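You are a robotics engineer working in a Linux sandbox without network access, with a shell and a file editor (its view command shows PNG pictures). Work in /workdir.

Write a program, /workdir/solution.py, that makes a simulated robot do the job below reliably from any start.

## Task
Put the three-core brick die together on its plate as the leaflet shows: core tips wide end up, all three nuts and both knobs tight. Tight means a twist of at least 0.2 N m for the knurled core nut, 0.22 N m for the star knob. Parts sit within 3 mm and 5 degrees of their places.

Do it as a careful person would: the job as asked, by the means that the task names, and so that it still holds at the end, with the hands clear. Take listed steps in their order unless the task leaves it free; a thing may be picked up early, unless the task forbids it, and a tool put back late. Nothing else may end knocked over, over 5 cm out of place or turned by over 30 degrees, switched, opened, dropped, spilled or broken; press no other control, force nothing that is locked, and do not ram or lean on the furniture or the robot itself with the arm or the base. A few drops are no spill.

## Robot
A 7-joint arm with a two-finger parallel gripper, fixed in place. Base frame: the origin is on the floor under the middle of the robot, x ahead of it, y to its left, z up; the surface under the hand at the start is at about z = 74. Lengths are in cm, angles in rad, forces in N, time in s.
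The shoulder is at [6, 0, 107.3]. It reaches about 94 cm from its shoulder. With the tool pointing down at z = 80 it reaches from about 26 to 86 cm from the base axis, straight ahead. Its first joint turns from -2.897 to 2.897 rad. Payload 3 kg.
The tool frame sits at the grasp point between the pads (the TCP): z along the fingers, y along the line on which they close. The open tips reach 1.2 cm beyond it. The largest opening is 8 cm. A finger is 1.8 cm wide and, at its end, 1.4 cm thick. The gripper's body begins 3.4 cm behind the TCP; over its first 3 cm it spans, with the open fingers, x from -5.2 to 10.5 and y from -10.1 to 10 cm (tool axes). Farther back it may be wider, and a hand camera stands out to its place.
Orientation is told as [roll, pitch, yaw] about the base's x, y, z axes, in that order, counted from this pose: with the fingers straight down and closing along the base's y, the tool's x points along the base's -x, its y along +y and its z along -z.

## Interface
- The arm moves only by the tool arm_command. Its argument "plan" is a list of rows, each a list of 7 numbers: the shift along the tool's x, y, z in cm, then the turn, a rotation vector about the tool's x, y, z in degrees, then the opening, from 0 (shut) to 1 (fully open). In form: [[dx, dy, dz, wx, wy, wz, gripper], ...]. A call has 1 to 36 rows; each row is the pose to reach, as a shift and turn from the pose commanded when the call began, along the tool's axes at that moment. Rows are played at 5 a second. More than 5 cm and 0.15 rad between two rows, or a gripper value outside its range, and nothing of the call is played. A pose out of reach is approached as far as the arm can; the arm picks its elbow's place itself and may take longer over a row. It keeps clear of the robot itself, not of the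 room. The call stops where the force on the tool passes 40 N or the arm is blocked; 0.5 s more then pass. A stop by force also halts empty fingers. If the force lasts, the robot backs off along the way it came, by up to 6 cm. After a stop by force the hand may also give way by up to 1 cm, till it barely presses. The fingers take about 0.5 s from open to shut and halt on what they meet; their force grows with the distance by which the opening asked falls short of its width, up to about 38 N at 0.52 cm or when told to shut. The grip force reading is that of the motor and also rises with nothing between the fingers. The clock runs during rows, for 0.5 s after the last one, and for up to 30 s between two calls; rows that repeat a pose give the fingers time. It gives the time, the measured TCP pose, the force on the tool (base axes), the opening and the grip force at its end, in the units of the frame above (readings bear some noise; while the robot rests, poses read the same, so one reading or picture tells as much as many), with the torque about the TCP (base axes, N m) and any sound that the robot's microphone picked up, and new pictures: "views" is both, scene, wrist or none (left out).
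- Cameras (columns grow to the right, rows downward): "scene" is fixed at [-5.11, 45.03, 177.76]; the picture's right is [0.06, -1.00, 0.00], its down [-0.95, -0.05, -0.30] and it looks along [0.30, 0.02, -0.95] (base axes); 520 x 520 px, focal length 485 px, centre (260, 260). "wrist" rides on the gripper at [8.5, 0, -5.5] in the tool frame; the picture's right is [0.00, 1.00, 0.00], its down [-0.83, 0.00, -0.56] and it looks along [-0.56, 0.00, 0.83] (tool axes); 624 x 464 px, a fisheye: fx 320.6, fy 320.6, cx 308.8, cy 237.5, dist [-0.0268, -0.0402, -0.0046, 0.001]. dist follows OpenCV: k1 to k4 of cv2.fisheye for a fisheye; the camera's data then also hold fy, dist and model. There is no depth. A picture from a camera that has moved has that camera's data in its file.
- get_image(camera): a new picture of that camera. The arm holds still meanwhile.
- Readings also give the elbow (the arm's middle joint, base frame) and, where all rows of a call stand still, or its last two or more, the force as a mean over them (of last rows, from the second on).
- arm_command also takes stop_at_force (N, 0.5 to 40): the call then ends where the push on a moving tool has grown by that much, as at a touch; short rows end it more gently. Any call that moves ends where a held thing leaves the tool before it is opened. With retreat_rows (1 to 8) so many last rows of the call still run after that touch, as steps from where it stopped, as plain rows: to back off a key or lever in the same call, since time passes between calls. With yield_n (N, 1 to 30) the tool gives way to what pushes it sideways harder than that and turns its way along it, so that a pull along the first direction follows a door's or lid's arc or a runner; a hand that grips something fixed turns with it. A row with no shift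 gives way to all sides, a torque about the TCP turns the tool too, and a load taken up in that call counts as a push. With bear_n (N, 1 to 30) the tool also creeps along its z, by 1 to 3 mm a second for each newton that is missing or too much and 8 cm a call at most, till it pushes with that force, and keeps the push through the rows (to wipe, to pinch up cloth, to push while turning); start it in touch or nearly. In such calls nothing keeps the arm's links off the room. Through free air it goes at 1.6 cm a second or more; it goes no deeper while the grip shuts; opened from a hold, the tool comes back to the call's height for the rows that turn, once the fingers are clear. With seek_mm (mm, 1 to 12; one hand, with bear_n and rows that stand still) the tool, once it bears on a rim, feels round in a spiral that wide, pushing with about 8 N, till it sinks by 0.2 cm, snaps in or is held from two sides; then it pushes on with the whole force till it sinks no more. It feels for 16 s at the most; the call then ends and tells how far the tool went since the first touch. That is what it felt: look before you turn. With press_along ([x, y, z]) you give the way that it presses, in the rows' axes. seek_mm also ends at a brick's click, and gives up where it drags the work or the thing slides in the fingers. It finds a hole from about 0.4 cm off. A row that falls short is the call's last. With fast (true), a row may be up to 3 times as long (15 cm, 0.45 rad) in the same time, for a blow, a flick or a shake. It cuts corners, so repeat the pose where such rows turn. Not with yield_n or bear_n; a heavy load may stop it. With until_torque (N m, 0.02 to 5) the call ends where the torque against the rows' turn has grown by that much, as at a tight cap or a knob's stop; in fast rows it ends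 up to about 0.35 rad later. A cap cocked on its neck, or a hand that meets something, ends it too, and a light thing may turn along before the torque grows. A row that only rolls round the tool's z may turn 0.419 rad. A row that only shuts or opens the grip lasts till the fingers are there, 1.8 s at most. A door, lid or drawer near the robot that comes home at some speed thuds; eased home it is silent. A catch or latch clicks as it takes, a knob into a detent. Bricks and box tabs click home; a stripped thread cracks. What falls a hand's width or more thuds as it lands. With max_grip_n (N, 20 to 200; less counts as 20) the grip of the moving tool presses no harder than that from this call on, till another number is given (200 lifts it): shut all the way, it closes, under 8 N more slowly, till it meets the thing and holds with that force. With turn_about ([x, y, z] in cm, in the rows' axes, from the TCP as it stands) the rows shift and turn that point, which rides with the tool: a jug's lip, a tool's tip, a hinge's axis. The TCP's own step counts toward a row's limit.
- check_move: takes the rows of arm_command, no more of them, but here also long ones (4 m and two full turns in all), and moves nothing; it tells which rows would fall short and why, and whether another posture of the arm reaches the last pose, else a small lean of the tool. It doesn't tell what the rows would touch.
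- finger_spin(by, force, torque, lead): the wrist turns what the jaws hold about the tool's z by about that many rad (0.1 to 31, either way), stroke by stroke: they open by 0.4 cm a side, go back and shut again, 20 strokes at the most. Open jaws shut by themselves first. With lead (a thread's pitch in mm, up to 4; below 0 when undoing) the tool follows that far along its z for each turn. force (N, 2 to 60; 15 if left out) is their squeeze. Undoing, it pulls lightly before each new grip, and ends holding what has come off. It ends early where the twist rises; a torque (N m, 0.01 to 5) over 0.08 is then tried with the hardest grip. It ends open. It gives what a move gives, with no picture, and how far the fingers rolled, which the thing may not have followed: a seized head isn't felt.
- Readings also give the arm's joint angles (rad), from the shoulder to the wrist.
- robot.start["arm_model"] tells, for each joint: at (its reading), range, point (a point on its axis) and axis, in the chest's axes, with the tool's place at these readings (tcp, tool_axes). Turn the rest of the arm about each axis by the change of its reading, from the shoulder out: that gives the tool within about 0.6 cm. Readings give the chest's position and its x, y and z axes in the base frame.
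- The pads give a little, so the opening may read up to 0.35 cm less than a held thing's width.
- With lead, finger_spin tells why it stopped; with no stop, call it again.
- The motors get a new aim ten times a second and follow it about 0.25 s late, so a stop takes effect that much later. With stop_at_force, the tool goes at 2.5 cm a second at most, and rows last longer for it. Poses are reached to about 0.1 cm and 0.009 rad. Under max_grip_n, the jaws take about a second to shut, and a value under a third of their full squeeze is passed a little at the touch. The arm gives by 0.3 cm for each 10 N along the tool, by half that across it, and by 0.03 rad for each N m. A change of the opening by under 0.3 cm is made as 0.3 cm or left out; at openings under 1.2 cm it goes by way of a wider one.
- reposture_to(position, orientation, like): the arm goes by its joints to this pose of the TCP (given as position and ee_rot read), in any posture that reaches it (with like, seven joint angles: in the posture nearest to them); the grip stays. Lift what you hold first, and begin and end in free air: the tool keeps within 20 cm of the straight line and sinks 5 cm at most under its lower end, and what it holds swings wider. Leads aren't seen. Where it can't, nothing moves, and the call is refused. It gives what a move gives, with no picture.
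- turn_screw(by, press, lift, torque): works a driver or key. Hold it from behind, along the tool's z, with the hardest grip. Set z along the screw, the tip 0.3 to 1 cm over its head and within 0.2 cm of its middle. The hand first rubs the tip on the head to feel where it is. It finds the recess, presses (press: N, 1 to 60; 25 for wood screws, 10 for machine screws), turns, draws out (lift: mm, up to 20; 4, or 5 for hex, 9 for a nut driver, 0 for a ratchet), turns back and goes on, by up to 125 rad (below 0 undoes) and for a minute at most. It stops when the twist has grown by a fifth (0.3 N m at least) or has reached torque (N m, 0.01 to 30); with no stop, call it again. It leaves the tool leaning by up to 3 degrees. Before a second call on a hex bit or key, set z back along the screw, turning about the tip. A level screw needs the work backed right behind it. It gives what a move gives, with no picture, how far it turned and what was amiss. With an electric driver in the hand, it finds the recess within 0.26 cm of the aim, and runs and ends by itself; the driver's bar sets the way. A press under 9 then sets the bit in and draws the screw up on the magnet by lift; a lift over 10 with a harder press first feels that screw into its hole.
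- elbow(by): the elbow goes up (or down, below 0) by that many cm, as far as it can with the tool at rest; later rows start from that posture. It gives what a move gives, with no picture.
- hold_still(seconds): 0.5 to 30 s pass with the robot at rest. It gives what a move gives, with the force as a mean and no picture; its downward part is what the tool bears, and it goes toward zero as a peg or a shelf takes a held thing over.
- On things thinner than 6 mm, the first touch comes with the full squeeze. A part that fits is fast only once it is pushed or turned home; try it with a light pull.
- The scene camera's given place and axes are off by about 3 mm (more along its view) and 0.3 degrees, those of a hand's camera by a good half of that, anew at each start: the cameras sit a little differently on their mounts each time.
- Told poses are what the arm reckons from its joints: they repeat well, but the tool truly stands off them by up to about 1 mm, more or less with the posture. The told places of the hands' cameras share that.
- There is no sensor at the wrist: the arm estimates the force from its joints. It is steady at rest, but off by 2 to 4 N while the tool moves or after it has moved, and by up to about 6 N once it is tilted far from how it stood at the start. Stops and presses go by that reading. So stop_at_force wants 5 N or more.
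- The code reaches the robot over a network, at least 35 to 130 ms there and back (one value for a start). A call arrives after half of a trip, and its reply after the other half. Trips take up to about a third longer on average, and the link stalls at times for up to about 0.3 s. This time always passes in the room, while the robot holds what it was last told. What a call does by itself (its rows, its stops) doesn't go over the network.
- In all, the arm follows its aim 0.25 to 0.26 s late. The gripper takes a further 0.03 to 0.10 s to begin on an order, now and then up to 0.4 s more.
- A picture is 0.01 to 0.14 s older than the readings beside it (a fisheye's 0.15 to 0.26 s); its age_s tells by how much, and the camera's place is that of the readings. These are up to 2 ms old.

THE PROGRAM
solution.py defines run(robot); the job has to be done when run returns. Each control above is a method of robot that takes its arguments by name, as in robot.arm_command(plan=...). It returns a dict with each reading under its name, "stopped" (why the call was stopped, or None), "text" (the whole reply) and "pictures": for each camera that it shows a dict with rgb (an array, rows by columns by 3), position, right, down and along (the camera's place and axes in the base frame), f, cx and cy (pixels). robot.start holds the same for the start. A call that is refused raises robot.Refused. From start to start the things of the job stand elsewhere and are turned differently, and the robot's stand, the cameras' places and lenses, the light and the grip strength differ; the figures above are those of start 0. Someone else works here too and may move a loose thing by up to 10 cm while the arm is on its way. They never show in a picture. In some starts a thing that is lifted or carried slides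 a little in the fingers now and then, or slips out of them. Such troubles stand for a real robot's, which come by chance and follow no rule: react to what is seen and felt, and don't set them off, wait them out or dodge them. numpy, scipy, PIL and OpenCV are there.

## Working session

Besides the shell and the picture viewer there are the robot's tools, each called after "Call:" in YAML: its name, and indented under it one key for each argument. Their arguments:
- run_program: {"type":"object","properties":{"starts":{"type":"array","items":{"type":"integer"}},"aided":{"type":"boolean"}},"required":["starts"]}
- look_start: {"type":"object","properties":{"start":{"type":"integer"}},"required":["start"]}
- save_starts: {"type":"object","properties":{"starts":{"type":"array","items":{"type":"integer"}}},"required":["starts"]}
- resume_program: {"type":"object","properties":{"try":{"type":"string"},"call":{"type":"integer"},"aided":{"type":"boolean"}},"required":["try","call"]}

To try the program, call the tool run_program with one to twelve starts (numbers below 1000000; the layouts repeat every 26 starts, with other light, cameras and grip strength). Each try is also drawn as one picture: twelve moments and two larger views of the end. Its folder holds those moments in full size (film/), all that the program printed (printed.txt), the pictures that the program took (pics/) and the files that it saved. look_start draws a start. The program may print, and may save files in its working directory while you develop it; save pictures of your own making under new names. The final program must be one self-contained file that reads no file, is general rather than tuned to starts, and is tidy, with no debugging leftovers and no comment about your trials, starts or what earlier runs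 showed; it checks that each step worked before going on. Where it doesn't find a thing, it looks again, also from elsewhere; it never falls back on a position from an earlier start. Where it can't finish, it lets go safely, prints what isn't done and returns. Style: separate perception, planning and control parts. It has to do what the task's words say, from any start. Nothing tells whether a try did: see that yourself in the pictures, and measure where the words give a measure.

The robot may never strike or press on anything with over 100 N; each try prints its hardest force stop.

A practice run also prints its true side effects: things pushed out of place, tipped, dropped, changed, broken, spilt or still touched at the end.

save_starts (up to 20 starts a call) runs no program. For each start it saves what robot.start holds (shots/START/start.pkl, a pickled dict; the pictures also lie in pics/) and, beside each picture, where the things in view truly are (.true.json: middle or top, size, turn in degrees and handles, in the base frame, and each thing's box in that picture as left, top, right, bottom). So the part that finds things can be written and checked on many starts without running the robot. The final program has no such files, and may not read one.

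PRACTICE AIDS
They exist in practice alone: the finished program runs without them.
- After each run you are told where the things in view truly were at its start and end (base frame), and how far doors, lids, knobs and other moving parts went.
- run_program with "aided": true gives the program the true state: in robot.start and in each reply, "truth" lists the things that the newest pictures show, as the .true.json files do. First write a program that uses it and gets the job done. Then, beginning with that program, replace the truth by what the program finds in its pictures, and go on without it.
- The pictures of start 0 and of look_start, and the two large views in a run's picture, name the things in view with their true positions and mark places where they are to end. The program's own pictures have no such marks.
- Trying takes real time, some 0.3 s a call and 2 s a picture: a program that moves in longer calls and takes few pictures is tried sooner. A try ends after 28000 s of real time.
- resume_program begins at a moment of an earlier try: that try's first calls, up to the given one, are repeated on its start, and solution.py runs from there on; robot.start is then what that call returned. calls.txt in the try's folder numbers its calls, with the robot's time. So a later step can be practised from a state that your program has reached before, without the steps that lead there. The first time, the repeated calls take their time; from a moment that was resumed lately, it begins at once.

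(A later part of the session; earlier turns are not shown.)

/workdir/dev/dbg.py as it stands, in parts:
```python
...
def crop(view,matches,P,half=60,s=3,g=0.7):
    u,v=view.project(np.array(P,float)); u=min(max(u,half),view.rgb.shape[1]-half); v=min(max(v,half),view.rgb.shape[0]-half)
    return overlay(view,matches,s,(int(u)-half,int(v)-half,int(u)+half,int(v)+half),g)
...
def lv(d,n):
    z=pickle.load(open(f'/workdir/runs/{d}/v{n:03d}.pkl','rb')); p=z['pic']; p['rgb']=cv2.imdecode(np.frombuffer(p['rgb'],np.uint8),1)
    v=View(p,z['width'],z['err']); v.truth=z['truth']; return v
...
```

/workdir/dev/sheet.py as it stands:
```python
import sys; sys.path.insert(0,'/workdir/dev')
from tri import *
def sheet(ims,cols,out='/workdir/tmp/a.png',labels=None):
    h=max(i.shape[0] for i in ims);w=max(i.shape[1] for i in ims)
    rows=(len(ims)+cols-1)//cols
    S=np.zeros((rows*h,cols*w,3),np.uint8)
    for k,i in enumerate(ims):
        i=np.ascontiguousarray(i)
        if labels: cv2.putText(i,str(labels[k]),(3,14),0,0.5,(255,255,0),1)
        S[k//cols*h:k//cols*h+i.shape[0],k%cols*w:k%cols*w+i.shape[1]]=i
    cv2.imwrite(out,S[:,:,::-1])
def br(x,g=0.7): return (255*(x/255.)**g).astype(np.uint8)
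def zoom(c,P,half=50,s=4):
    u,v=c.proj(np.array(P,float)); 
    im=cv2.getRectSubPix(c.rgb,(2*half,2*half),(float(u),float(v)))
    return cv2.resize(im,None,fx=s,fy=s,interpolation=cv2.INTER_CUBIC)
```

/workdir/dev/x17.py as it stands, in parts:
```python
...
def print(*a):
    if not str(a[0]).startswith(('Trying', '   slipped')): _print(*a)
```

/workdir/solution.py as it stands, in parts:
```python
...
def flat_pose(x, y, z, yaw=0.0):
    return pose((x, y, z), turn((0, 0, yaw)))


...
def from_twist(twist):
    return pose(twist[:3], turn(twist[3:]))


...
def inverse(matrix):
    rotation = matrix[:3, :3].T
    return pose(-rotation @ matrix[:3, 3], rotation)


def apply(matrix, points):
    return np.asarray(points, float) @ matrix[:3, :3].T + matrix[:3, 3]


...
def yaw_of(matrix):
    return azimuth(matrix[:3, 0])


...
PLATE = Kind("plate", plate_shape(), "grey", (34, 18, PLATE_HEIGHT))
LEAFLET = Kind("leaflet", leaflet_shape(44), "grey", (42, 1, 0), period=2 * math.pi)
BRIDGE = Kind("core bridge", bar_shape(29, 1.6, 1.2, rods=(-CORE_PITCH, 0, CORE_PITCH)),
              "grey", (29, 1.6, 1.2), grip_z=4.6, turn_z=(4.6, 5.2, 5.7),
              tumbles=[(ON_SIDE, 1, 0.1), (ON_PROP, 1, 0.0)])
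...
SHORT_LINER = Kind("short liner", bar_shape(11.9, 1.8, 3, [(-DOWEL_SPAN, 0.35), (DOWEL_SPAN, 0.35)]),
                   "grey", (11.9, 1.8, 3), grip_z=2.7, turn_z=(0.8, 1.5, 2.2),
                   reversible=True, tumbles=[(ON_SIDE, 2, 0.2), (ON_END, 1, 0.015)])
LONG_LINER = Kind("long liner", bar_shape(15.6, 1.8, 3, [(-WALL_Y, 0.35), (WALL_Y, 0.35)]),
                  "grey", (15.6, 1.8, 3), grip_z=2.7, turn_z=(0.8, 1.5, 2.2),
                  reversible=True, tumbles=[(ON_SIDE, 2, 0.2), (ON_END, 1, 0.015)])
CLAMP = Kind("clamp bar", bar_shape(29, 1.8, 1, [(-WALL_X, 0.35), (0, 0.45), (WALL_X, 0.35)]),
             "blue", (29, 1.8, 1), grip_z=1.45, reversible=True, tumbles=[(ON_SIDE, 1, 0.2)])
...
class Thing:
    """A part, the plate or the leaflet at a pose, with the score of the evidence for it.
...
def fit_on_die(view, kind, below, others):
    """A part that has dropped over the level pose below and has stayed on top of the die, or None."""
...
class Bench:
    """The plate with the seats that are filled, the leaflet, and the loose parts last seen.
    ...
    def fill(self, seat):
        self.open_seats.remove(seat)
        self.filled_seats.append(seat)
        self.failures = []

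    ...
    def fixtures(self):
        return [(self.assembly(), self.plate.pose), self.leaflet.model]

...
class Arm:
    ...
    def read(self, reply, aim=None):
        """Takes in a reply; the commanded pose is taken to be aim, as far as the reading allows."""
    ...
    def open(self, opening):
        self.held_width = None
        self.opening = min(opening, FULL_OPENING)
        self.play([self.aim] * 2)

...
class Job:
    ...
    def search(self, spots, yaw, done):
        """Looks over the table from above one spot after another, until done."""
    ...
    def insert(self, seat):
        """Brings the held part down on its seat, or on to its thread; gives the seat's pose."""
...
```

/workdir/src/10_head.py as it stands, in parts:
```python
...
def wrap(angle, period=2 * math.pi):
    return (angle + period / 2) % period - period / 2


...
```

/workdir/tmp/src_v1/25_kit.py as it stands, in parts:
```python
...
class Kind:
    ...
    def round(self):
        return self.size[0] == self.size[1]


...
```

View /workdir/tmp/end045_0.png

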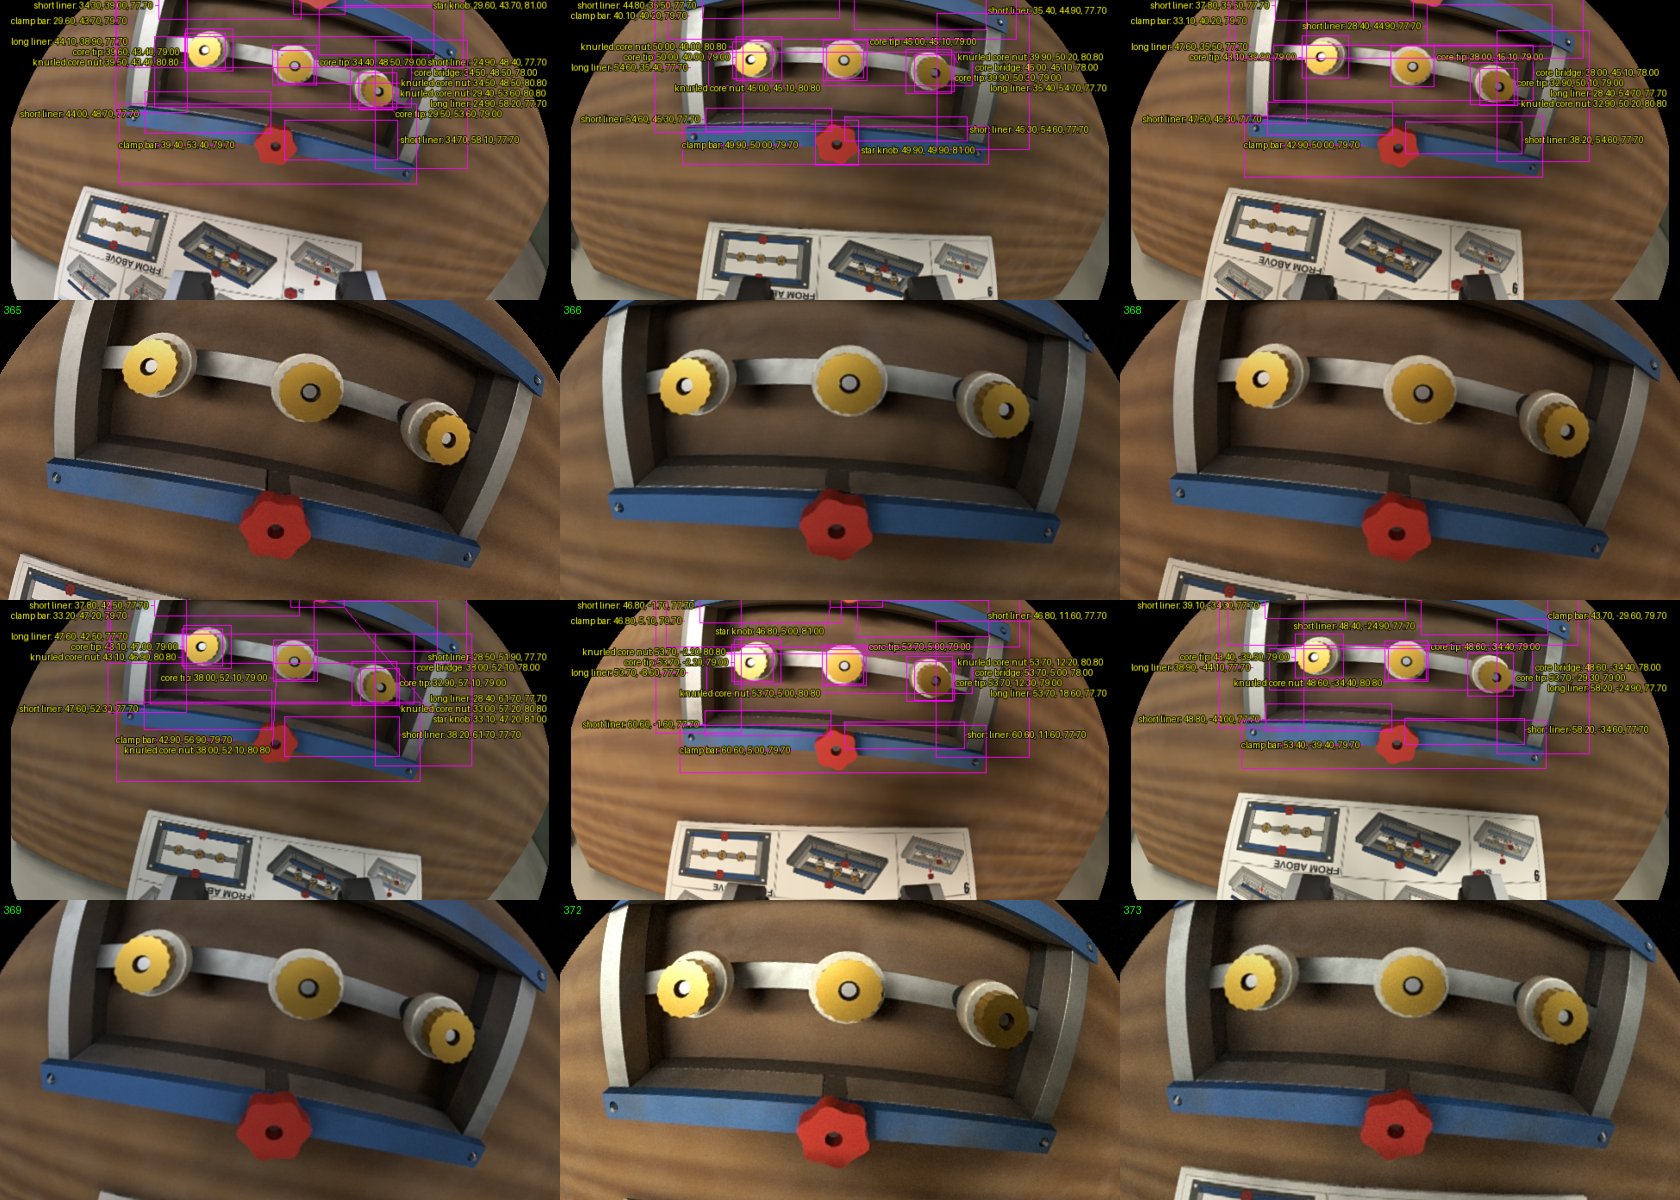

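View /workdir/tmp/end045_1.png

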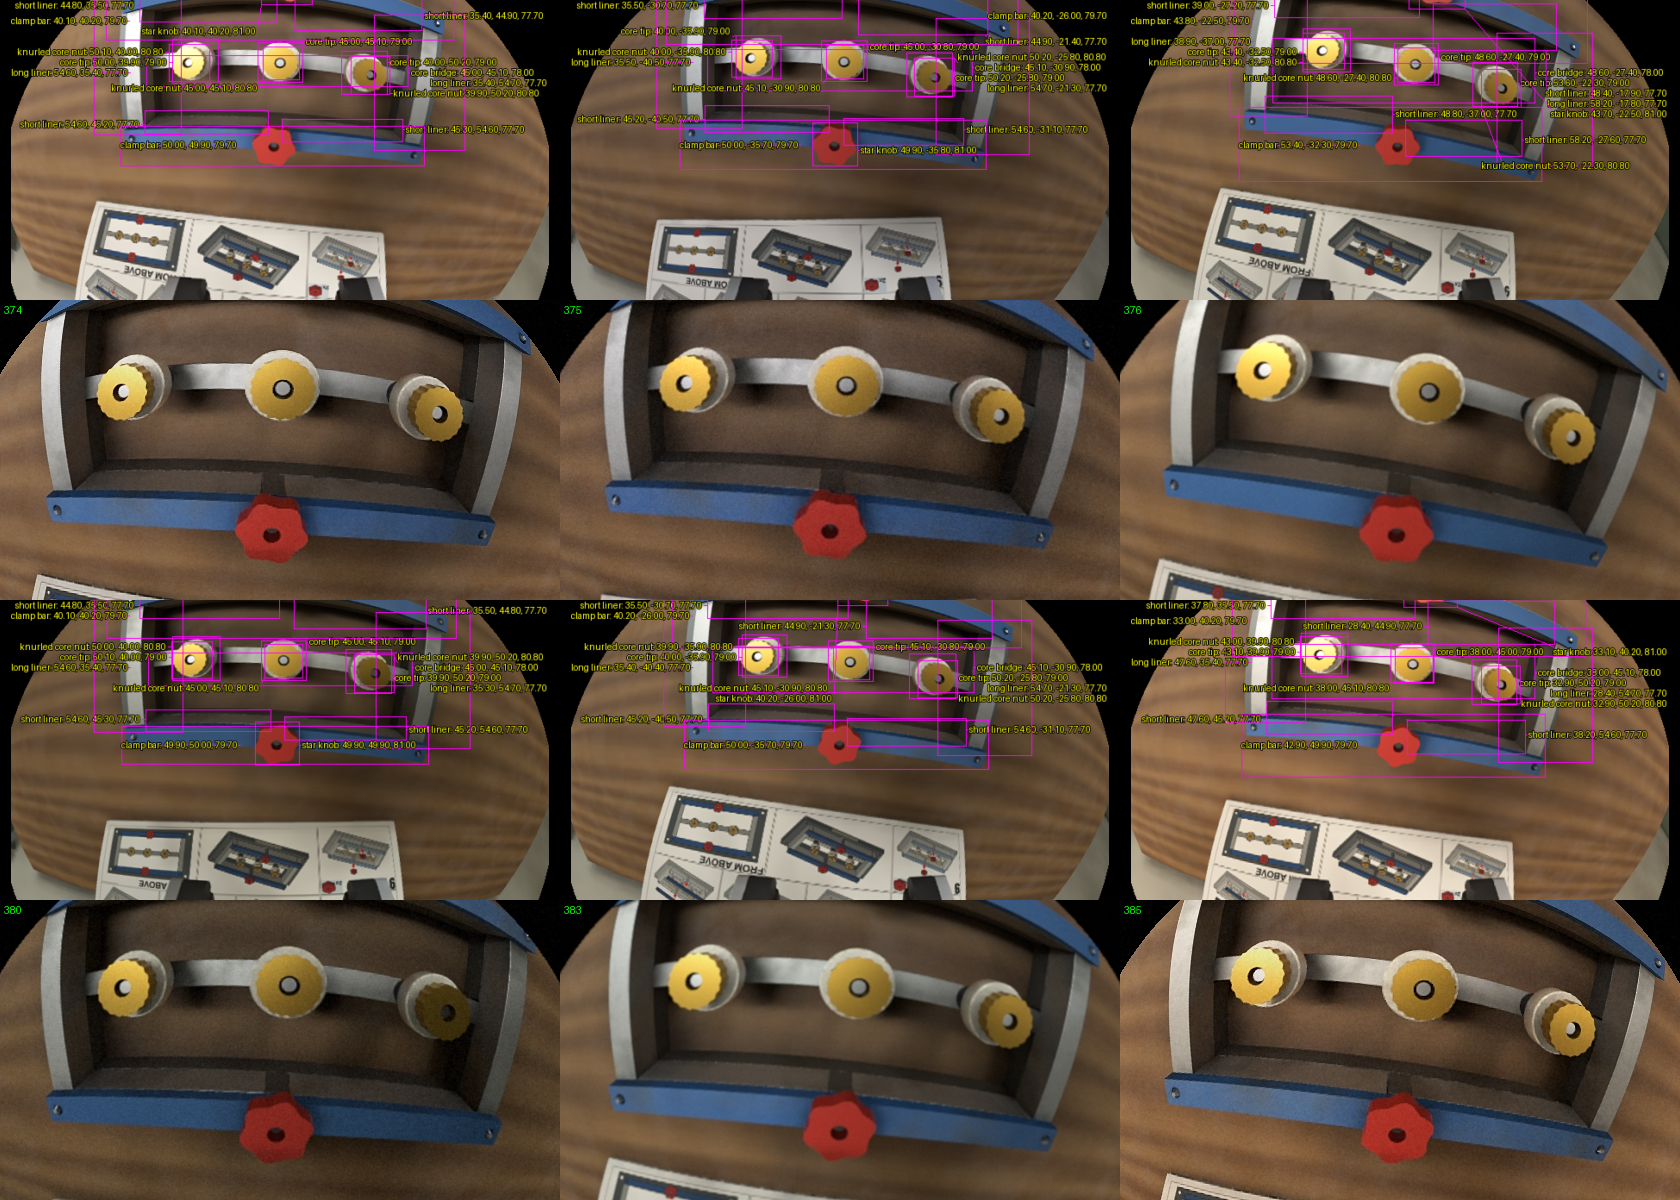

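```bash
cd /workdir; python - <<'E'
from PIL import Image, ImageDraw
import glob
S=Image.new('RGB',(5*330,2*330))
for k,s in enumerate((366,368,373,375,380)):
    d=f'runs/045_start{s}'
    ps=sorted(glob.glob(d+'/pics/*_wrist.png')); print(s,[p[-13:] for p in ps])
    S.paste(Image.open(ps[0]).convert('RGB').crop((80,0,544,464)).resize((330,330)),(330*k,0))
    f=Image.open(d+'/film.png').convert('RGB').crop((680,600,1240,760)).crop((170,0,400,115)).resize((330,165))
    S.paste(f,(330*k,330))
    S.paste(Image.open(sorted(glob.glob(d+'/film/*.png'))[-1]).convert('RGB').resize((165,165)),(330*k,495))
    ImageDraw.Draw(S).text((330*k+4,4),str(s),fill=(0,255,0))
S.save('tmp/a.png')
E
cat > tmp/t_ph3.py <<'E'
import sys,re; sys.path.insert(0,'/workdir/dev')
from dbg import *
for d,line in (('044_start13',222),('044_start17',206),('044_start18',166)):
    L=open(f'runs/{d}/log.txt').read().split('\n')
    P=from_twist(np.array(re.search(r'plate \[([^\]]*)\]$',[l for l in L if l.startswith('leaflet')][0]).group(1).split(),float))
    b=Bench(Thing(PLATE,P),Thing(LEAFLET,P@flat_pose(0,21,0)))
    for s in list(b.open_seats):
        if s.kind in (BRIDGE,SHORT_LINER,LONG_LINER): b.fill(s)
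    k=max(i for i in range(line) if 'slipped at' in L[i])
    xy=np.array(re.findall(r'\[([^\]]*)\]',L[k])[0].split(),float)
    v=int(next(re.search(r'\(v(\d+)\)',l).group(1) for l in L[k:] if '(v' in l))
    view=lv(d,v); t=fit_on_die(view,CLAMP,flat_pose(*xy[:2],74,yaw_of(P)),b.fixtures())
    print(d,t and apply(inverse(P),t.place),[apply(inverse(P),x['centre']).round(1) for x in view.truth if x['name']=='clamp bar'])
E
python tmp/t_ph3.py | cut -c1-200; cmp solution.py tmp/solution_045.py && echo final-in-place
```

```text
366 ['000_wrist.png', '002_wrist.png', '005_wrist.png', '008_wrist.png', '010_wrist.png', '013_wrist.png', '016_wrist.png', '019_wrist.png', '022_wrist.png', '025_wrist.png', '028_wrist.png', '031_wrist.png', '034_wrist.png', '038_wrist.png', '043_wrist.png', '049_wrist.png', '052_wrist.png', '055_wrist.png', '061_wrist.png', '067_wrist.png', '070_wrist.png', '073_wrist.png', '077_wrist.png', '084_wrist.png', '086_wrist.png', '090_wrist.png', '093_wrist.png', '099_wrist.png', '102_wrist.png', '105_wrist.png', '110_wrist.png', '118_wrist.png', '120_wrist.png', '124_wrist.png', '128_wrist.png', '134_wrist.png', '136_wrist.png', '140_wrist.png', '143_wrist.png', '150_wrist.png', '153_wrist.png', '158_wrist.png', '163_wrist.png', '165_wrist.png', '169_wrist.png', '171_wrist.png', '173_wrist.png', '176_wrist.png', '181_wrist.png', '232_wrist.png', '234_wrist.png', '237_wrist.png', '241_wrist.png', '286_wrist.png', '288_wrist.png', '291_wrist.png', '294_wrist.png', '301_wrist.png', '304_wrist.png', '308_wrist.png', '368_wrist.png', '370_wrist.png', '373_wrist.png', '377_wrist.png', '382_wrist.png', '384_wrist.png', '387_wrist.png', '391_wrist.png', '397_wrist.png', '399_wrist.png', '402_wrist.png', '405_wrist.png', '410_wrist.png', '412_wrist.png', '415_wrist.png',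 '421_wrist.png', '424_wrist.png', '427_wrist.png', '431_wrist.png', '436_wrist.png', '438_wrist.png', '441_wrist.png', '444_wrist.png', '449_wrist.png', '452_wrist.png', '455_wrist.png', '459_wrist.png', '464_wrist.png', '466_wrist.png', '469_wrist.png', '472_wrist.png', '477_wrist.png', '479_wrist.png', '487_wrist.png', '490_wrist.png', '494_wrist.png', '499_wrist.png', '501_wrist.png', '504_wrist.png', '508_wrist.png', '546_wrist.png', '548_wrist.png', '551_wrist.png', '555_wrist.png', '585_wrist.png']
368 ['000_wrist.png', '002_wrist.png', '005_wrist.png', '008_wrist.png', '010_wrist.png', '013_wrist.png', '016_wrist.png', '019_wrist.png', '022_wrist.png', '025_wrist.png', '028_wrist.png', '031_wrist.png', '035_wrist.png', '040_wrist.png', '046_wrist.png', '049_wrist.png', '053_wrist.png', '058_wrist.png', '064_wrist.png', '067_wrist.png', '070_wrist.png', '076_wrist.png', '084_wrist.png', '086_wrist.png', '090_wrist.png', '093_wrist.png', '102_wrist.png', '104_wrist.png', '108_wrist.png', '113_wrist.png', '121_wrist.png', '123_wrist.png', '127_wrist.png', '131_wrist.png', '137_wrist.png', '139_wrist.png', '142_wrist.png', '147_wrist.png', '156_wrist.png', '158_wrist.png', '161_wrist.png', '166_wrist.png', '197_wrist.png', '199_wrist.png', '202_wrist.png', '207_wrist.png', '242_wrist.png', '244_wrist.png', '247_wrist.png', '250_wrist.png', '293_wrist.png', '295_wrist.png', '298_wrist.png', '301_wrist.png', '307_wrist.png', '309_wrist.png', '312_wrist.png', '316_wrist.png', '321_wrist.png', '323_wrist.png', '326_wrist.png', '330_wrist.png', '335_wrist.png', '337_wrist.png', '340_wrist.png', '343_wrist.png', '349_wrist.png', '352_wrist.png', '357_wrist.png', '362_wrist.png', '364_wrist.png', '367_wrist.png', '371_wrist.png', '376_wrist.png', '378_wrist.png', '381_wrist.png',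 '384_wrist.png', '386_wrist.png', '389_wrist.png', '393_wrist.png', '398_wrist.png', '400_wrist.png', '403_wrist.png', '406_wrist.png', '411_wrist.png', '414_wrist.png', '421_wrist.png', '424_wrist.png', '428_wrist.png', '433_wrist.png', '435_wrist.png', '438_wrist.png', '442_wrist.png', '473_wrist.png', '475_wrist.png', '478_wrist.png', '482_wrist.png', '512_wrist.png']
373 ['000_wrist.png', '002_wrist.png', '005_wrist.png', '008_wrist.png', '010_wrist.png', '013_wrist.png', '016_wrist.png', '019_wrist.png', '022_wrist.png', '025_wrist.png', '028_wrist.png', '031_wrist.png', '035_wrist.png', '039_wrist.png', '045_wrist.png', '048_wrist.png', '052_wrist.png', '057_wrist.png', '064_wrist.png', '066_wrist.png', '070_wrist.png', '074_wrist.png', '080_wrist.png', '082_wrist.png', '086_wrist.png', '091_wrist.png', '099_wrist.png', '101_wrist.png', '105_wrist.png', '110_wrist.png', '118_wrist.png', '120_wrist.png', '124_wrist.png', '127_wrist.png', '135_wrist.png', '138_wrist.png', '141_wrist.png', '144_wrist.png', '151_wrist.png', '154_wrist.png', '159_wrist.png', '167_wrist.png', '169_wrist.png', '172_wrist.png', '177_wrist.png', '216_wrist.png', '219_wrist.png', '222_wrist.png', '226_wrist.png', '273_wrist.png', '275_wrist.png', '278_wrist.png', '283_wrist.png', '322_wrist.png', '324_wrist.png', '327_wrist.png', '331_wrist.png', '336_wrist.png', '338_wrist.png', '341_wrist.png', '346_wrist.png', '351_wrist.png', '353_wrist.png', '356_wrist.png', '359_wrist.png', '364_wrist.png', '366_wrist.png', '370_wrist.png', '373_wrist.png', '379_wrist.png', '382_wrist.png', '386_wrist.png', '391_wrist.png', '394_wrist.png', '398_wrist.png', '401_wrist.png', '406_wrist.png', '408_wrist.png', '411_wrist.png', '415_wrist.png', '420_wrist.png', '423_wrist.png', '426_wrist.png', '429_wrist.png',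 '434_wrist.png', '436_wrist.png', '439_wrist.png', '443_wrist.png', '448_wrist.png', '450_wrist.png', '453_wrist.png', '458_wrist.png', '489_wrist.png', '491_wrist.png', '494_wrist.png', '498_wrist.png', '528_wrist.png']
375 ['000_wrist.png', '002_wrist.png', '005_wrist.png', '008_wrist.png', '010_wrist.png', '013_wrist.png', '016_wrist.png', '019_wrist.png', '022_wrist.png', '025_wrist.png', '028_wrist.png', '032_wrist.png', '036_wrist.png', '042_wrist.png', '045_wrist.png', '049_wrist.png', '054_wrist.png', '062_wrist.png', '065_wrist.png', '068_wrist.png', '073_wrist.png', '079_wrist.png', '081_wrist.png', '085_wrist.png', '090_wrist.png', '096_wrist.png', '098_wrist.png', '102_wrist.png', '107_wrist.png', '113_wrist.png', '115_wrist.png', '119_wrist.png', '124_wrist.png', '129_wrist.png', '131_wrist.png', '135_wrist.png', '138_wrist.png', '144_wrist.png', '146_wrist.png', '150_wrist.png', '154_wrist.png', '235_wrist.png', '237_wrist.png', '241_wrist.png', '245_wrist.png', '316_wrist.png', '318_wrist.png', '321_wrist.png', '324_wrist.png', '395_wrist.png', '398_wrist.png', '401_wrist.png', '405_wrist.png', '410_wrist.png', '412_wrist.png', '415_wrist.png', '419_wrist.png', '424_wrist.png', '427_wrist.png', '430_wrist.png', '433_wrist.png', '438_wrist.png', '440_wrist.png', '443_wrist.png', '447_wrist.png', '449_wrist.png', '455_wrist.png', '459_wrist.png', '462_wrist.png', '468_wrist.png', '470_wrist.png', '473_wrist.png', '477_wrist.png', '482_wrist.png', '484_wrist.png', '487_wrist.png', '491_wrist.png', '497_wrist.png', '499_wrist.png', '507_wrist.png', '510_wrist.png', '513_wrist.png', '518_wrist.png', '520_wrist.png', '529_wrist.png', '532_wrist.png', '536_wrist.png', '541_wrist.png', '543_wrist.png', '546_wrist.png', '549_wrist.png', '588_wrist.png', '590_wrist.png',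 '593_wrist.png', '597_wrist.png', '655_wrist.png']
380 ['000_wrist.png', '002_wrist.png', '005_wrist.png', '008_wrist.png', '010_wrist.png', '013_wrist.png', '016_wrist.png', '019_wrist.png', '022_wrist.png', '025_wrist.png', '028_wrist.png', '032_wrist.png', '037_wrist.png', '043_wrist.png', '046_wrist.png', '050_wrist.png', '055_wrist.png', '061_wrist.png', '064_wrist.png', '067_wrist.png', '073_wrist.png', '079_wrist.png', '081_wrist.png', '085_wrist.png', '089_wrist.png', '094_wrist.png', '097_wrist.png', '101_wrist.png', '106_wrist.png', '114_wrist.png', '116_wrist.png', '120_wrist.png', '124_wrist.png', '130_wrist.png', '132_wrist.png', '136_wrist.png', '139_wrist.png', '145_wrist.png', '147_wrist.png', '150_wrist.png', '155_wrist.png', '199_wrist.png', '201_wrist.png', '204_wrist.png', '209_wrist.png', '239_wrist.png', '242_wrist.png', '245_wrist.png', '249_wrist.png', '279_wrist.png', '281_wrist.png', '285_wrist.png', '289_wrist.png', '294_wrist.png', '296_wrist.png', '299_wrist.png', '303_wrist.png', '309_wrist.png', '311_wrist.png', '314_wrist.png', '317_wrist.png', '323_wrist.png', '326_wrist.png', '331_wrist.png', '336_wrist.png', '338_wrist.png', '341_wrist.png', '344_wrist.png', '350_wrist.png', '353_wrist.png', '358_wrist.png', '363_wrist.png', '365_wrist.png', '368_wrist.png', '372_wrist.png', '377_wrist.png', '379_wrist.png', '383_wrist.png', '387_wrist.png', '392_wrist.png', '394_wrist.png', '397_wrist.png', '400_wrist.png', '405_wrist.png', '408_wrist.png', '415_wrist.png', '418_wrist.png', '422_wrist.png', '427_wrist.png', '429_wrist.png', '432_wrist.png', '436_wrist.png', '467_wrist.png', '469_wrist.png', '472_wrist.png', '476_wrist.png', '506_wrist.png']
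      on die [(0.58, 244, '[-272 -211 343 104 -139 -18]'), (0.55, 244, '[-156 -211 333 102 -123 -18]'), (0.53, 244, '[-136 -218 393 105 -69 -15]')]
044_start13 None [array([ -5.7, -13. ,   0.5]), array([  0.1, -10.7,   0.5])]
      on die [(0.3, 242, '[-69 175 523 -264 9 3]'), (0.29, 242, '[-206 180 513 -261 9 4]'), (0.26, 244, '[132 208 654 360 28 5]')]
044_start17 None [array([ 17.4, -12.3,   2.7]), array([-0.1, -6.9,  5.7])]
      on die [(0.77, 236, '[-122 -115 251 97 -74 16]'), (0.77, 236, '[-122 -115 252 99 -74 16]'), (0.68, 244, '[-191 -123 291 110 -112 9]')]
044_start18 [-18.125  -8.885   3.007] [array([-0. , -6.9,  5.7]), array([-18.1,  -8.9,   2.5])]
final-in-place
```

View /workdir/tmp/a.png

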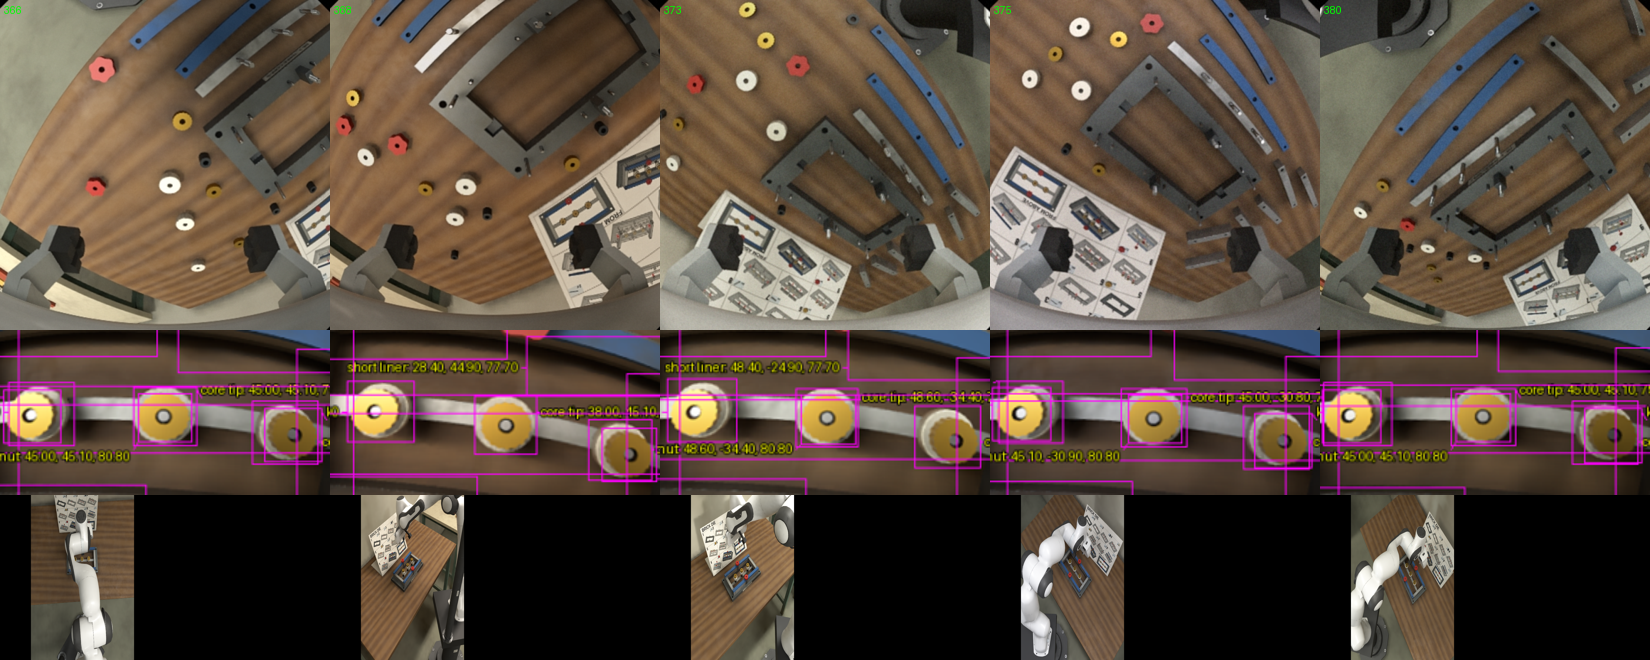

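```bash
cd /workdir; python - <<'E'
from PIL import Image, ImageDraw
import glob
S=Image.new('RGB',(5*330,330))
for k,s in enumerate((366,368,373,375,380)):
    ps=sorted(glob.glob(f'runs/045_start{s}/pics/*_wrist.png'))
    S.paste(Image.open(ps[-5]).convert('RGB').crop((110,0,510,400)).resize((330,330)),(330*k,0))
    ImageDraw.Draw(S).text((330*k+4,4),str(s),fill=(0,255,0))
S.save('tmp/a.png')
E
cat > tmp/t_ph4.py <<'E'
import sys,re; sys.path.insert(0,'/workdir/dev')
import dbg
from dbg import *
d,line='044_start17',206
L=open(f'runs/{d}/log.txt').read().split('\n')
P=from_twist(np.array(re.search(r'plate \[([^\]]*)\]$',[l for l in L if l.startswith('leaflet')][0]).group(1).split(),float))
b=Bench(Thing(PLATE,P),Thing(LEAFLET,P@flat_pose(0,21,0)))
for s in list(b.open_seats):
    if s.kind in (BRIDGE,SHORT_LINER,LONG_LINER): b.fill(s)
k=max(i for i in range(line) if 'slipped at' in L[i]); print(L[k])
xy=np.array(re.findall(r'\[([^\]]*)\]',L[k])[0].split(),float)
view=lv(d,int(next(re.search(r'\(v(\d+)\)',l).group(1) for l in L[k:] if '(v' in l)))
x=[x for x in view.truth if x['name']=='clamp bar'][0]; yaw=math.radians(x['yaw']); print('true yaw in plate frame',wrap(yaw-yaw_of(P),math.pi))
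t=fit_on_die(view,CLAMP,flat_pose(*xy[:2],74,yaw+0.194),b.fixtures()); print('with carried yaw',t and apply(inverse(P),t.place))
dbg.is_phantom=lambda *a: False
t=fit_on_die(view,CLAMP,flat_pose(*xy[:2],74,yaw_of(P)),b.fixtures()); print('plate yaw, no colour check',t and apply(inverse(P),t.place))
E
python tmp/t_ph4.py | cut -c1-160
```

```text
   slipped at 588.5 [38.12 30.03 82.74] plate frame [ 15.72 -10.54   8.76]
true yaw in plate frame 1.1514191408278838
      on die [(1.0, 131, '[139 200 235 -6 -5 -190]'), (0.89, 175, '[137 197 248 -31 40 -190]'), (0.82, 169, '[225 188 233 48 9 -190]')]
with carried yaw [ 17.36  -12.34    2.865]
      on die [(0.42, 244, '[-84 97 685 302 58 18]'), (0.4, 242, '[-8 104 657 234 40 14]'), (0.39, 242, '[76 81 516 -227 -52 -25]')]
plate yaw, no colour check None
```

View /workdir/tmp/a.png

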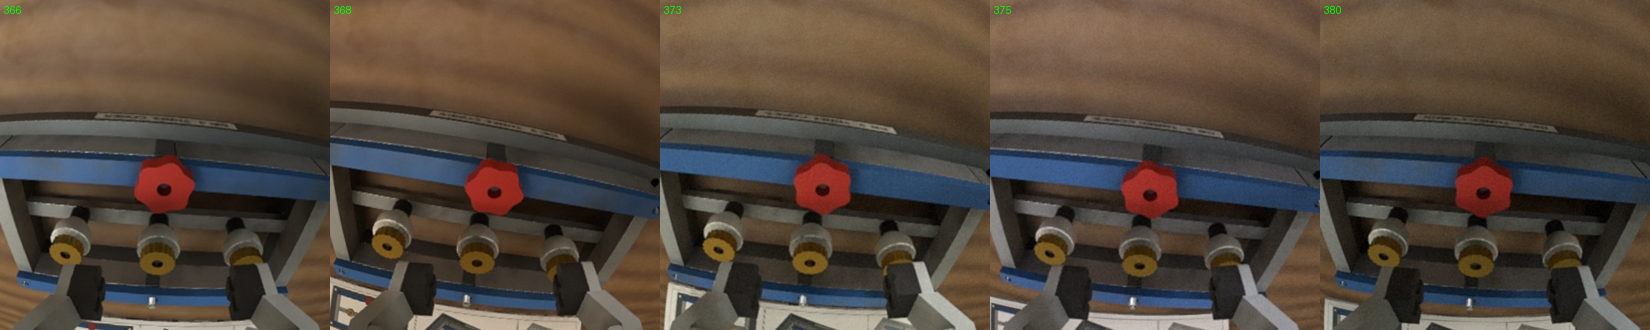

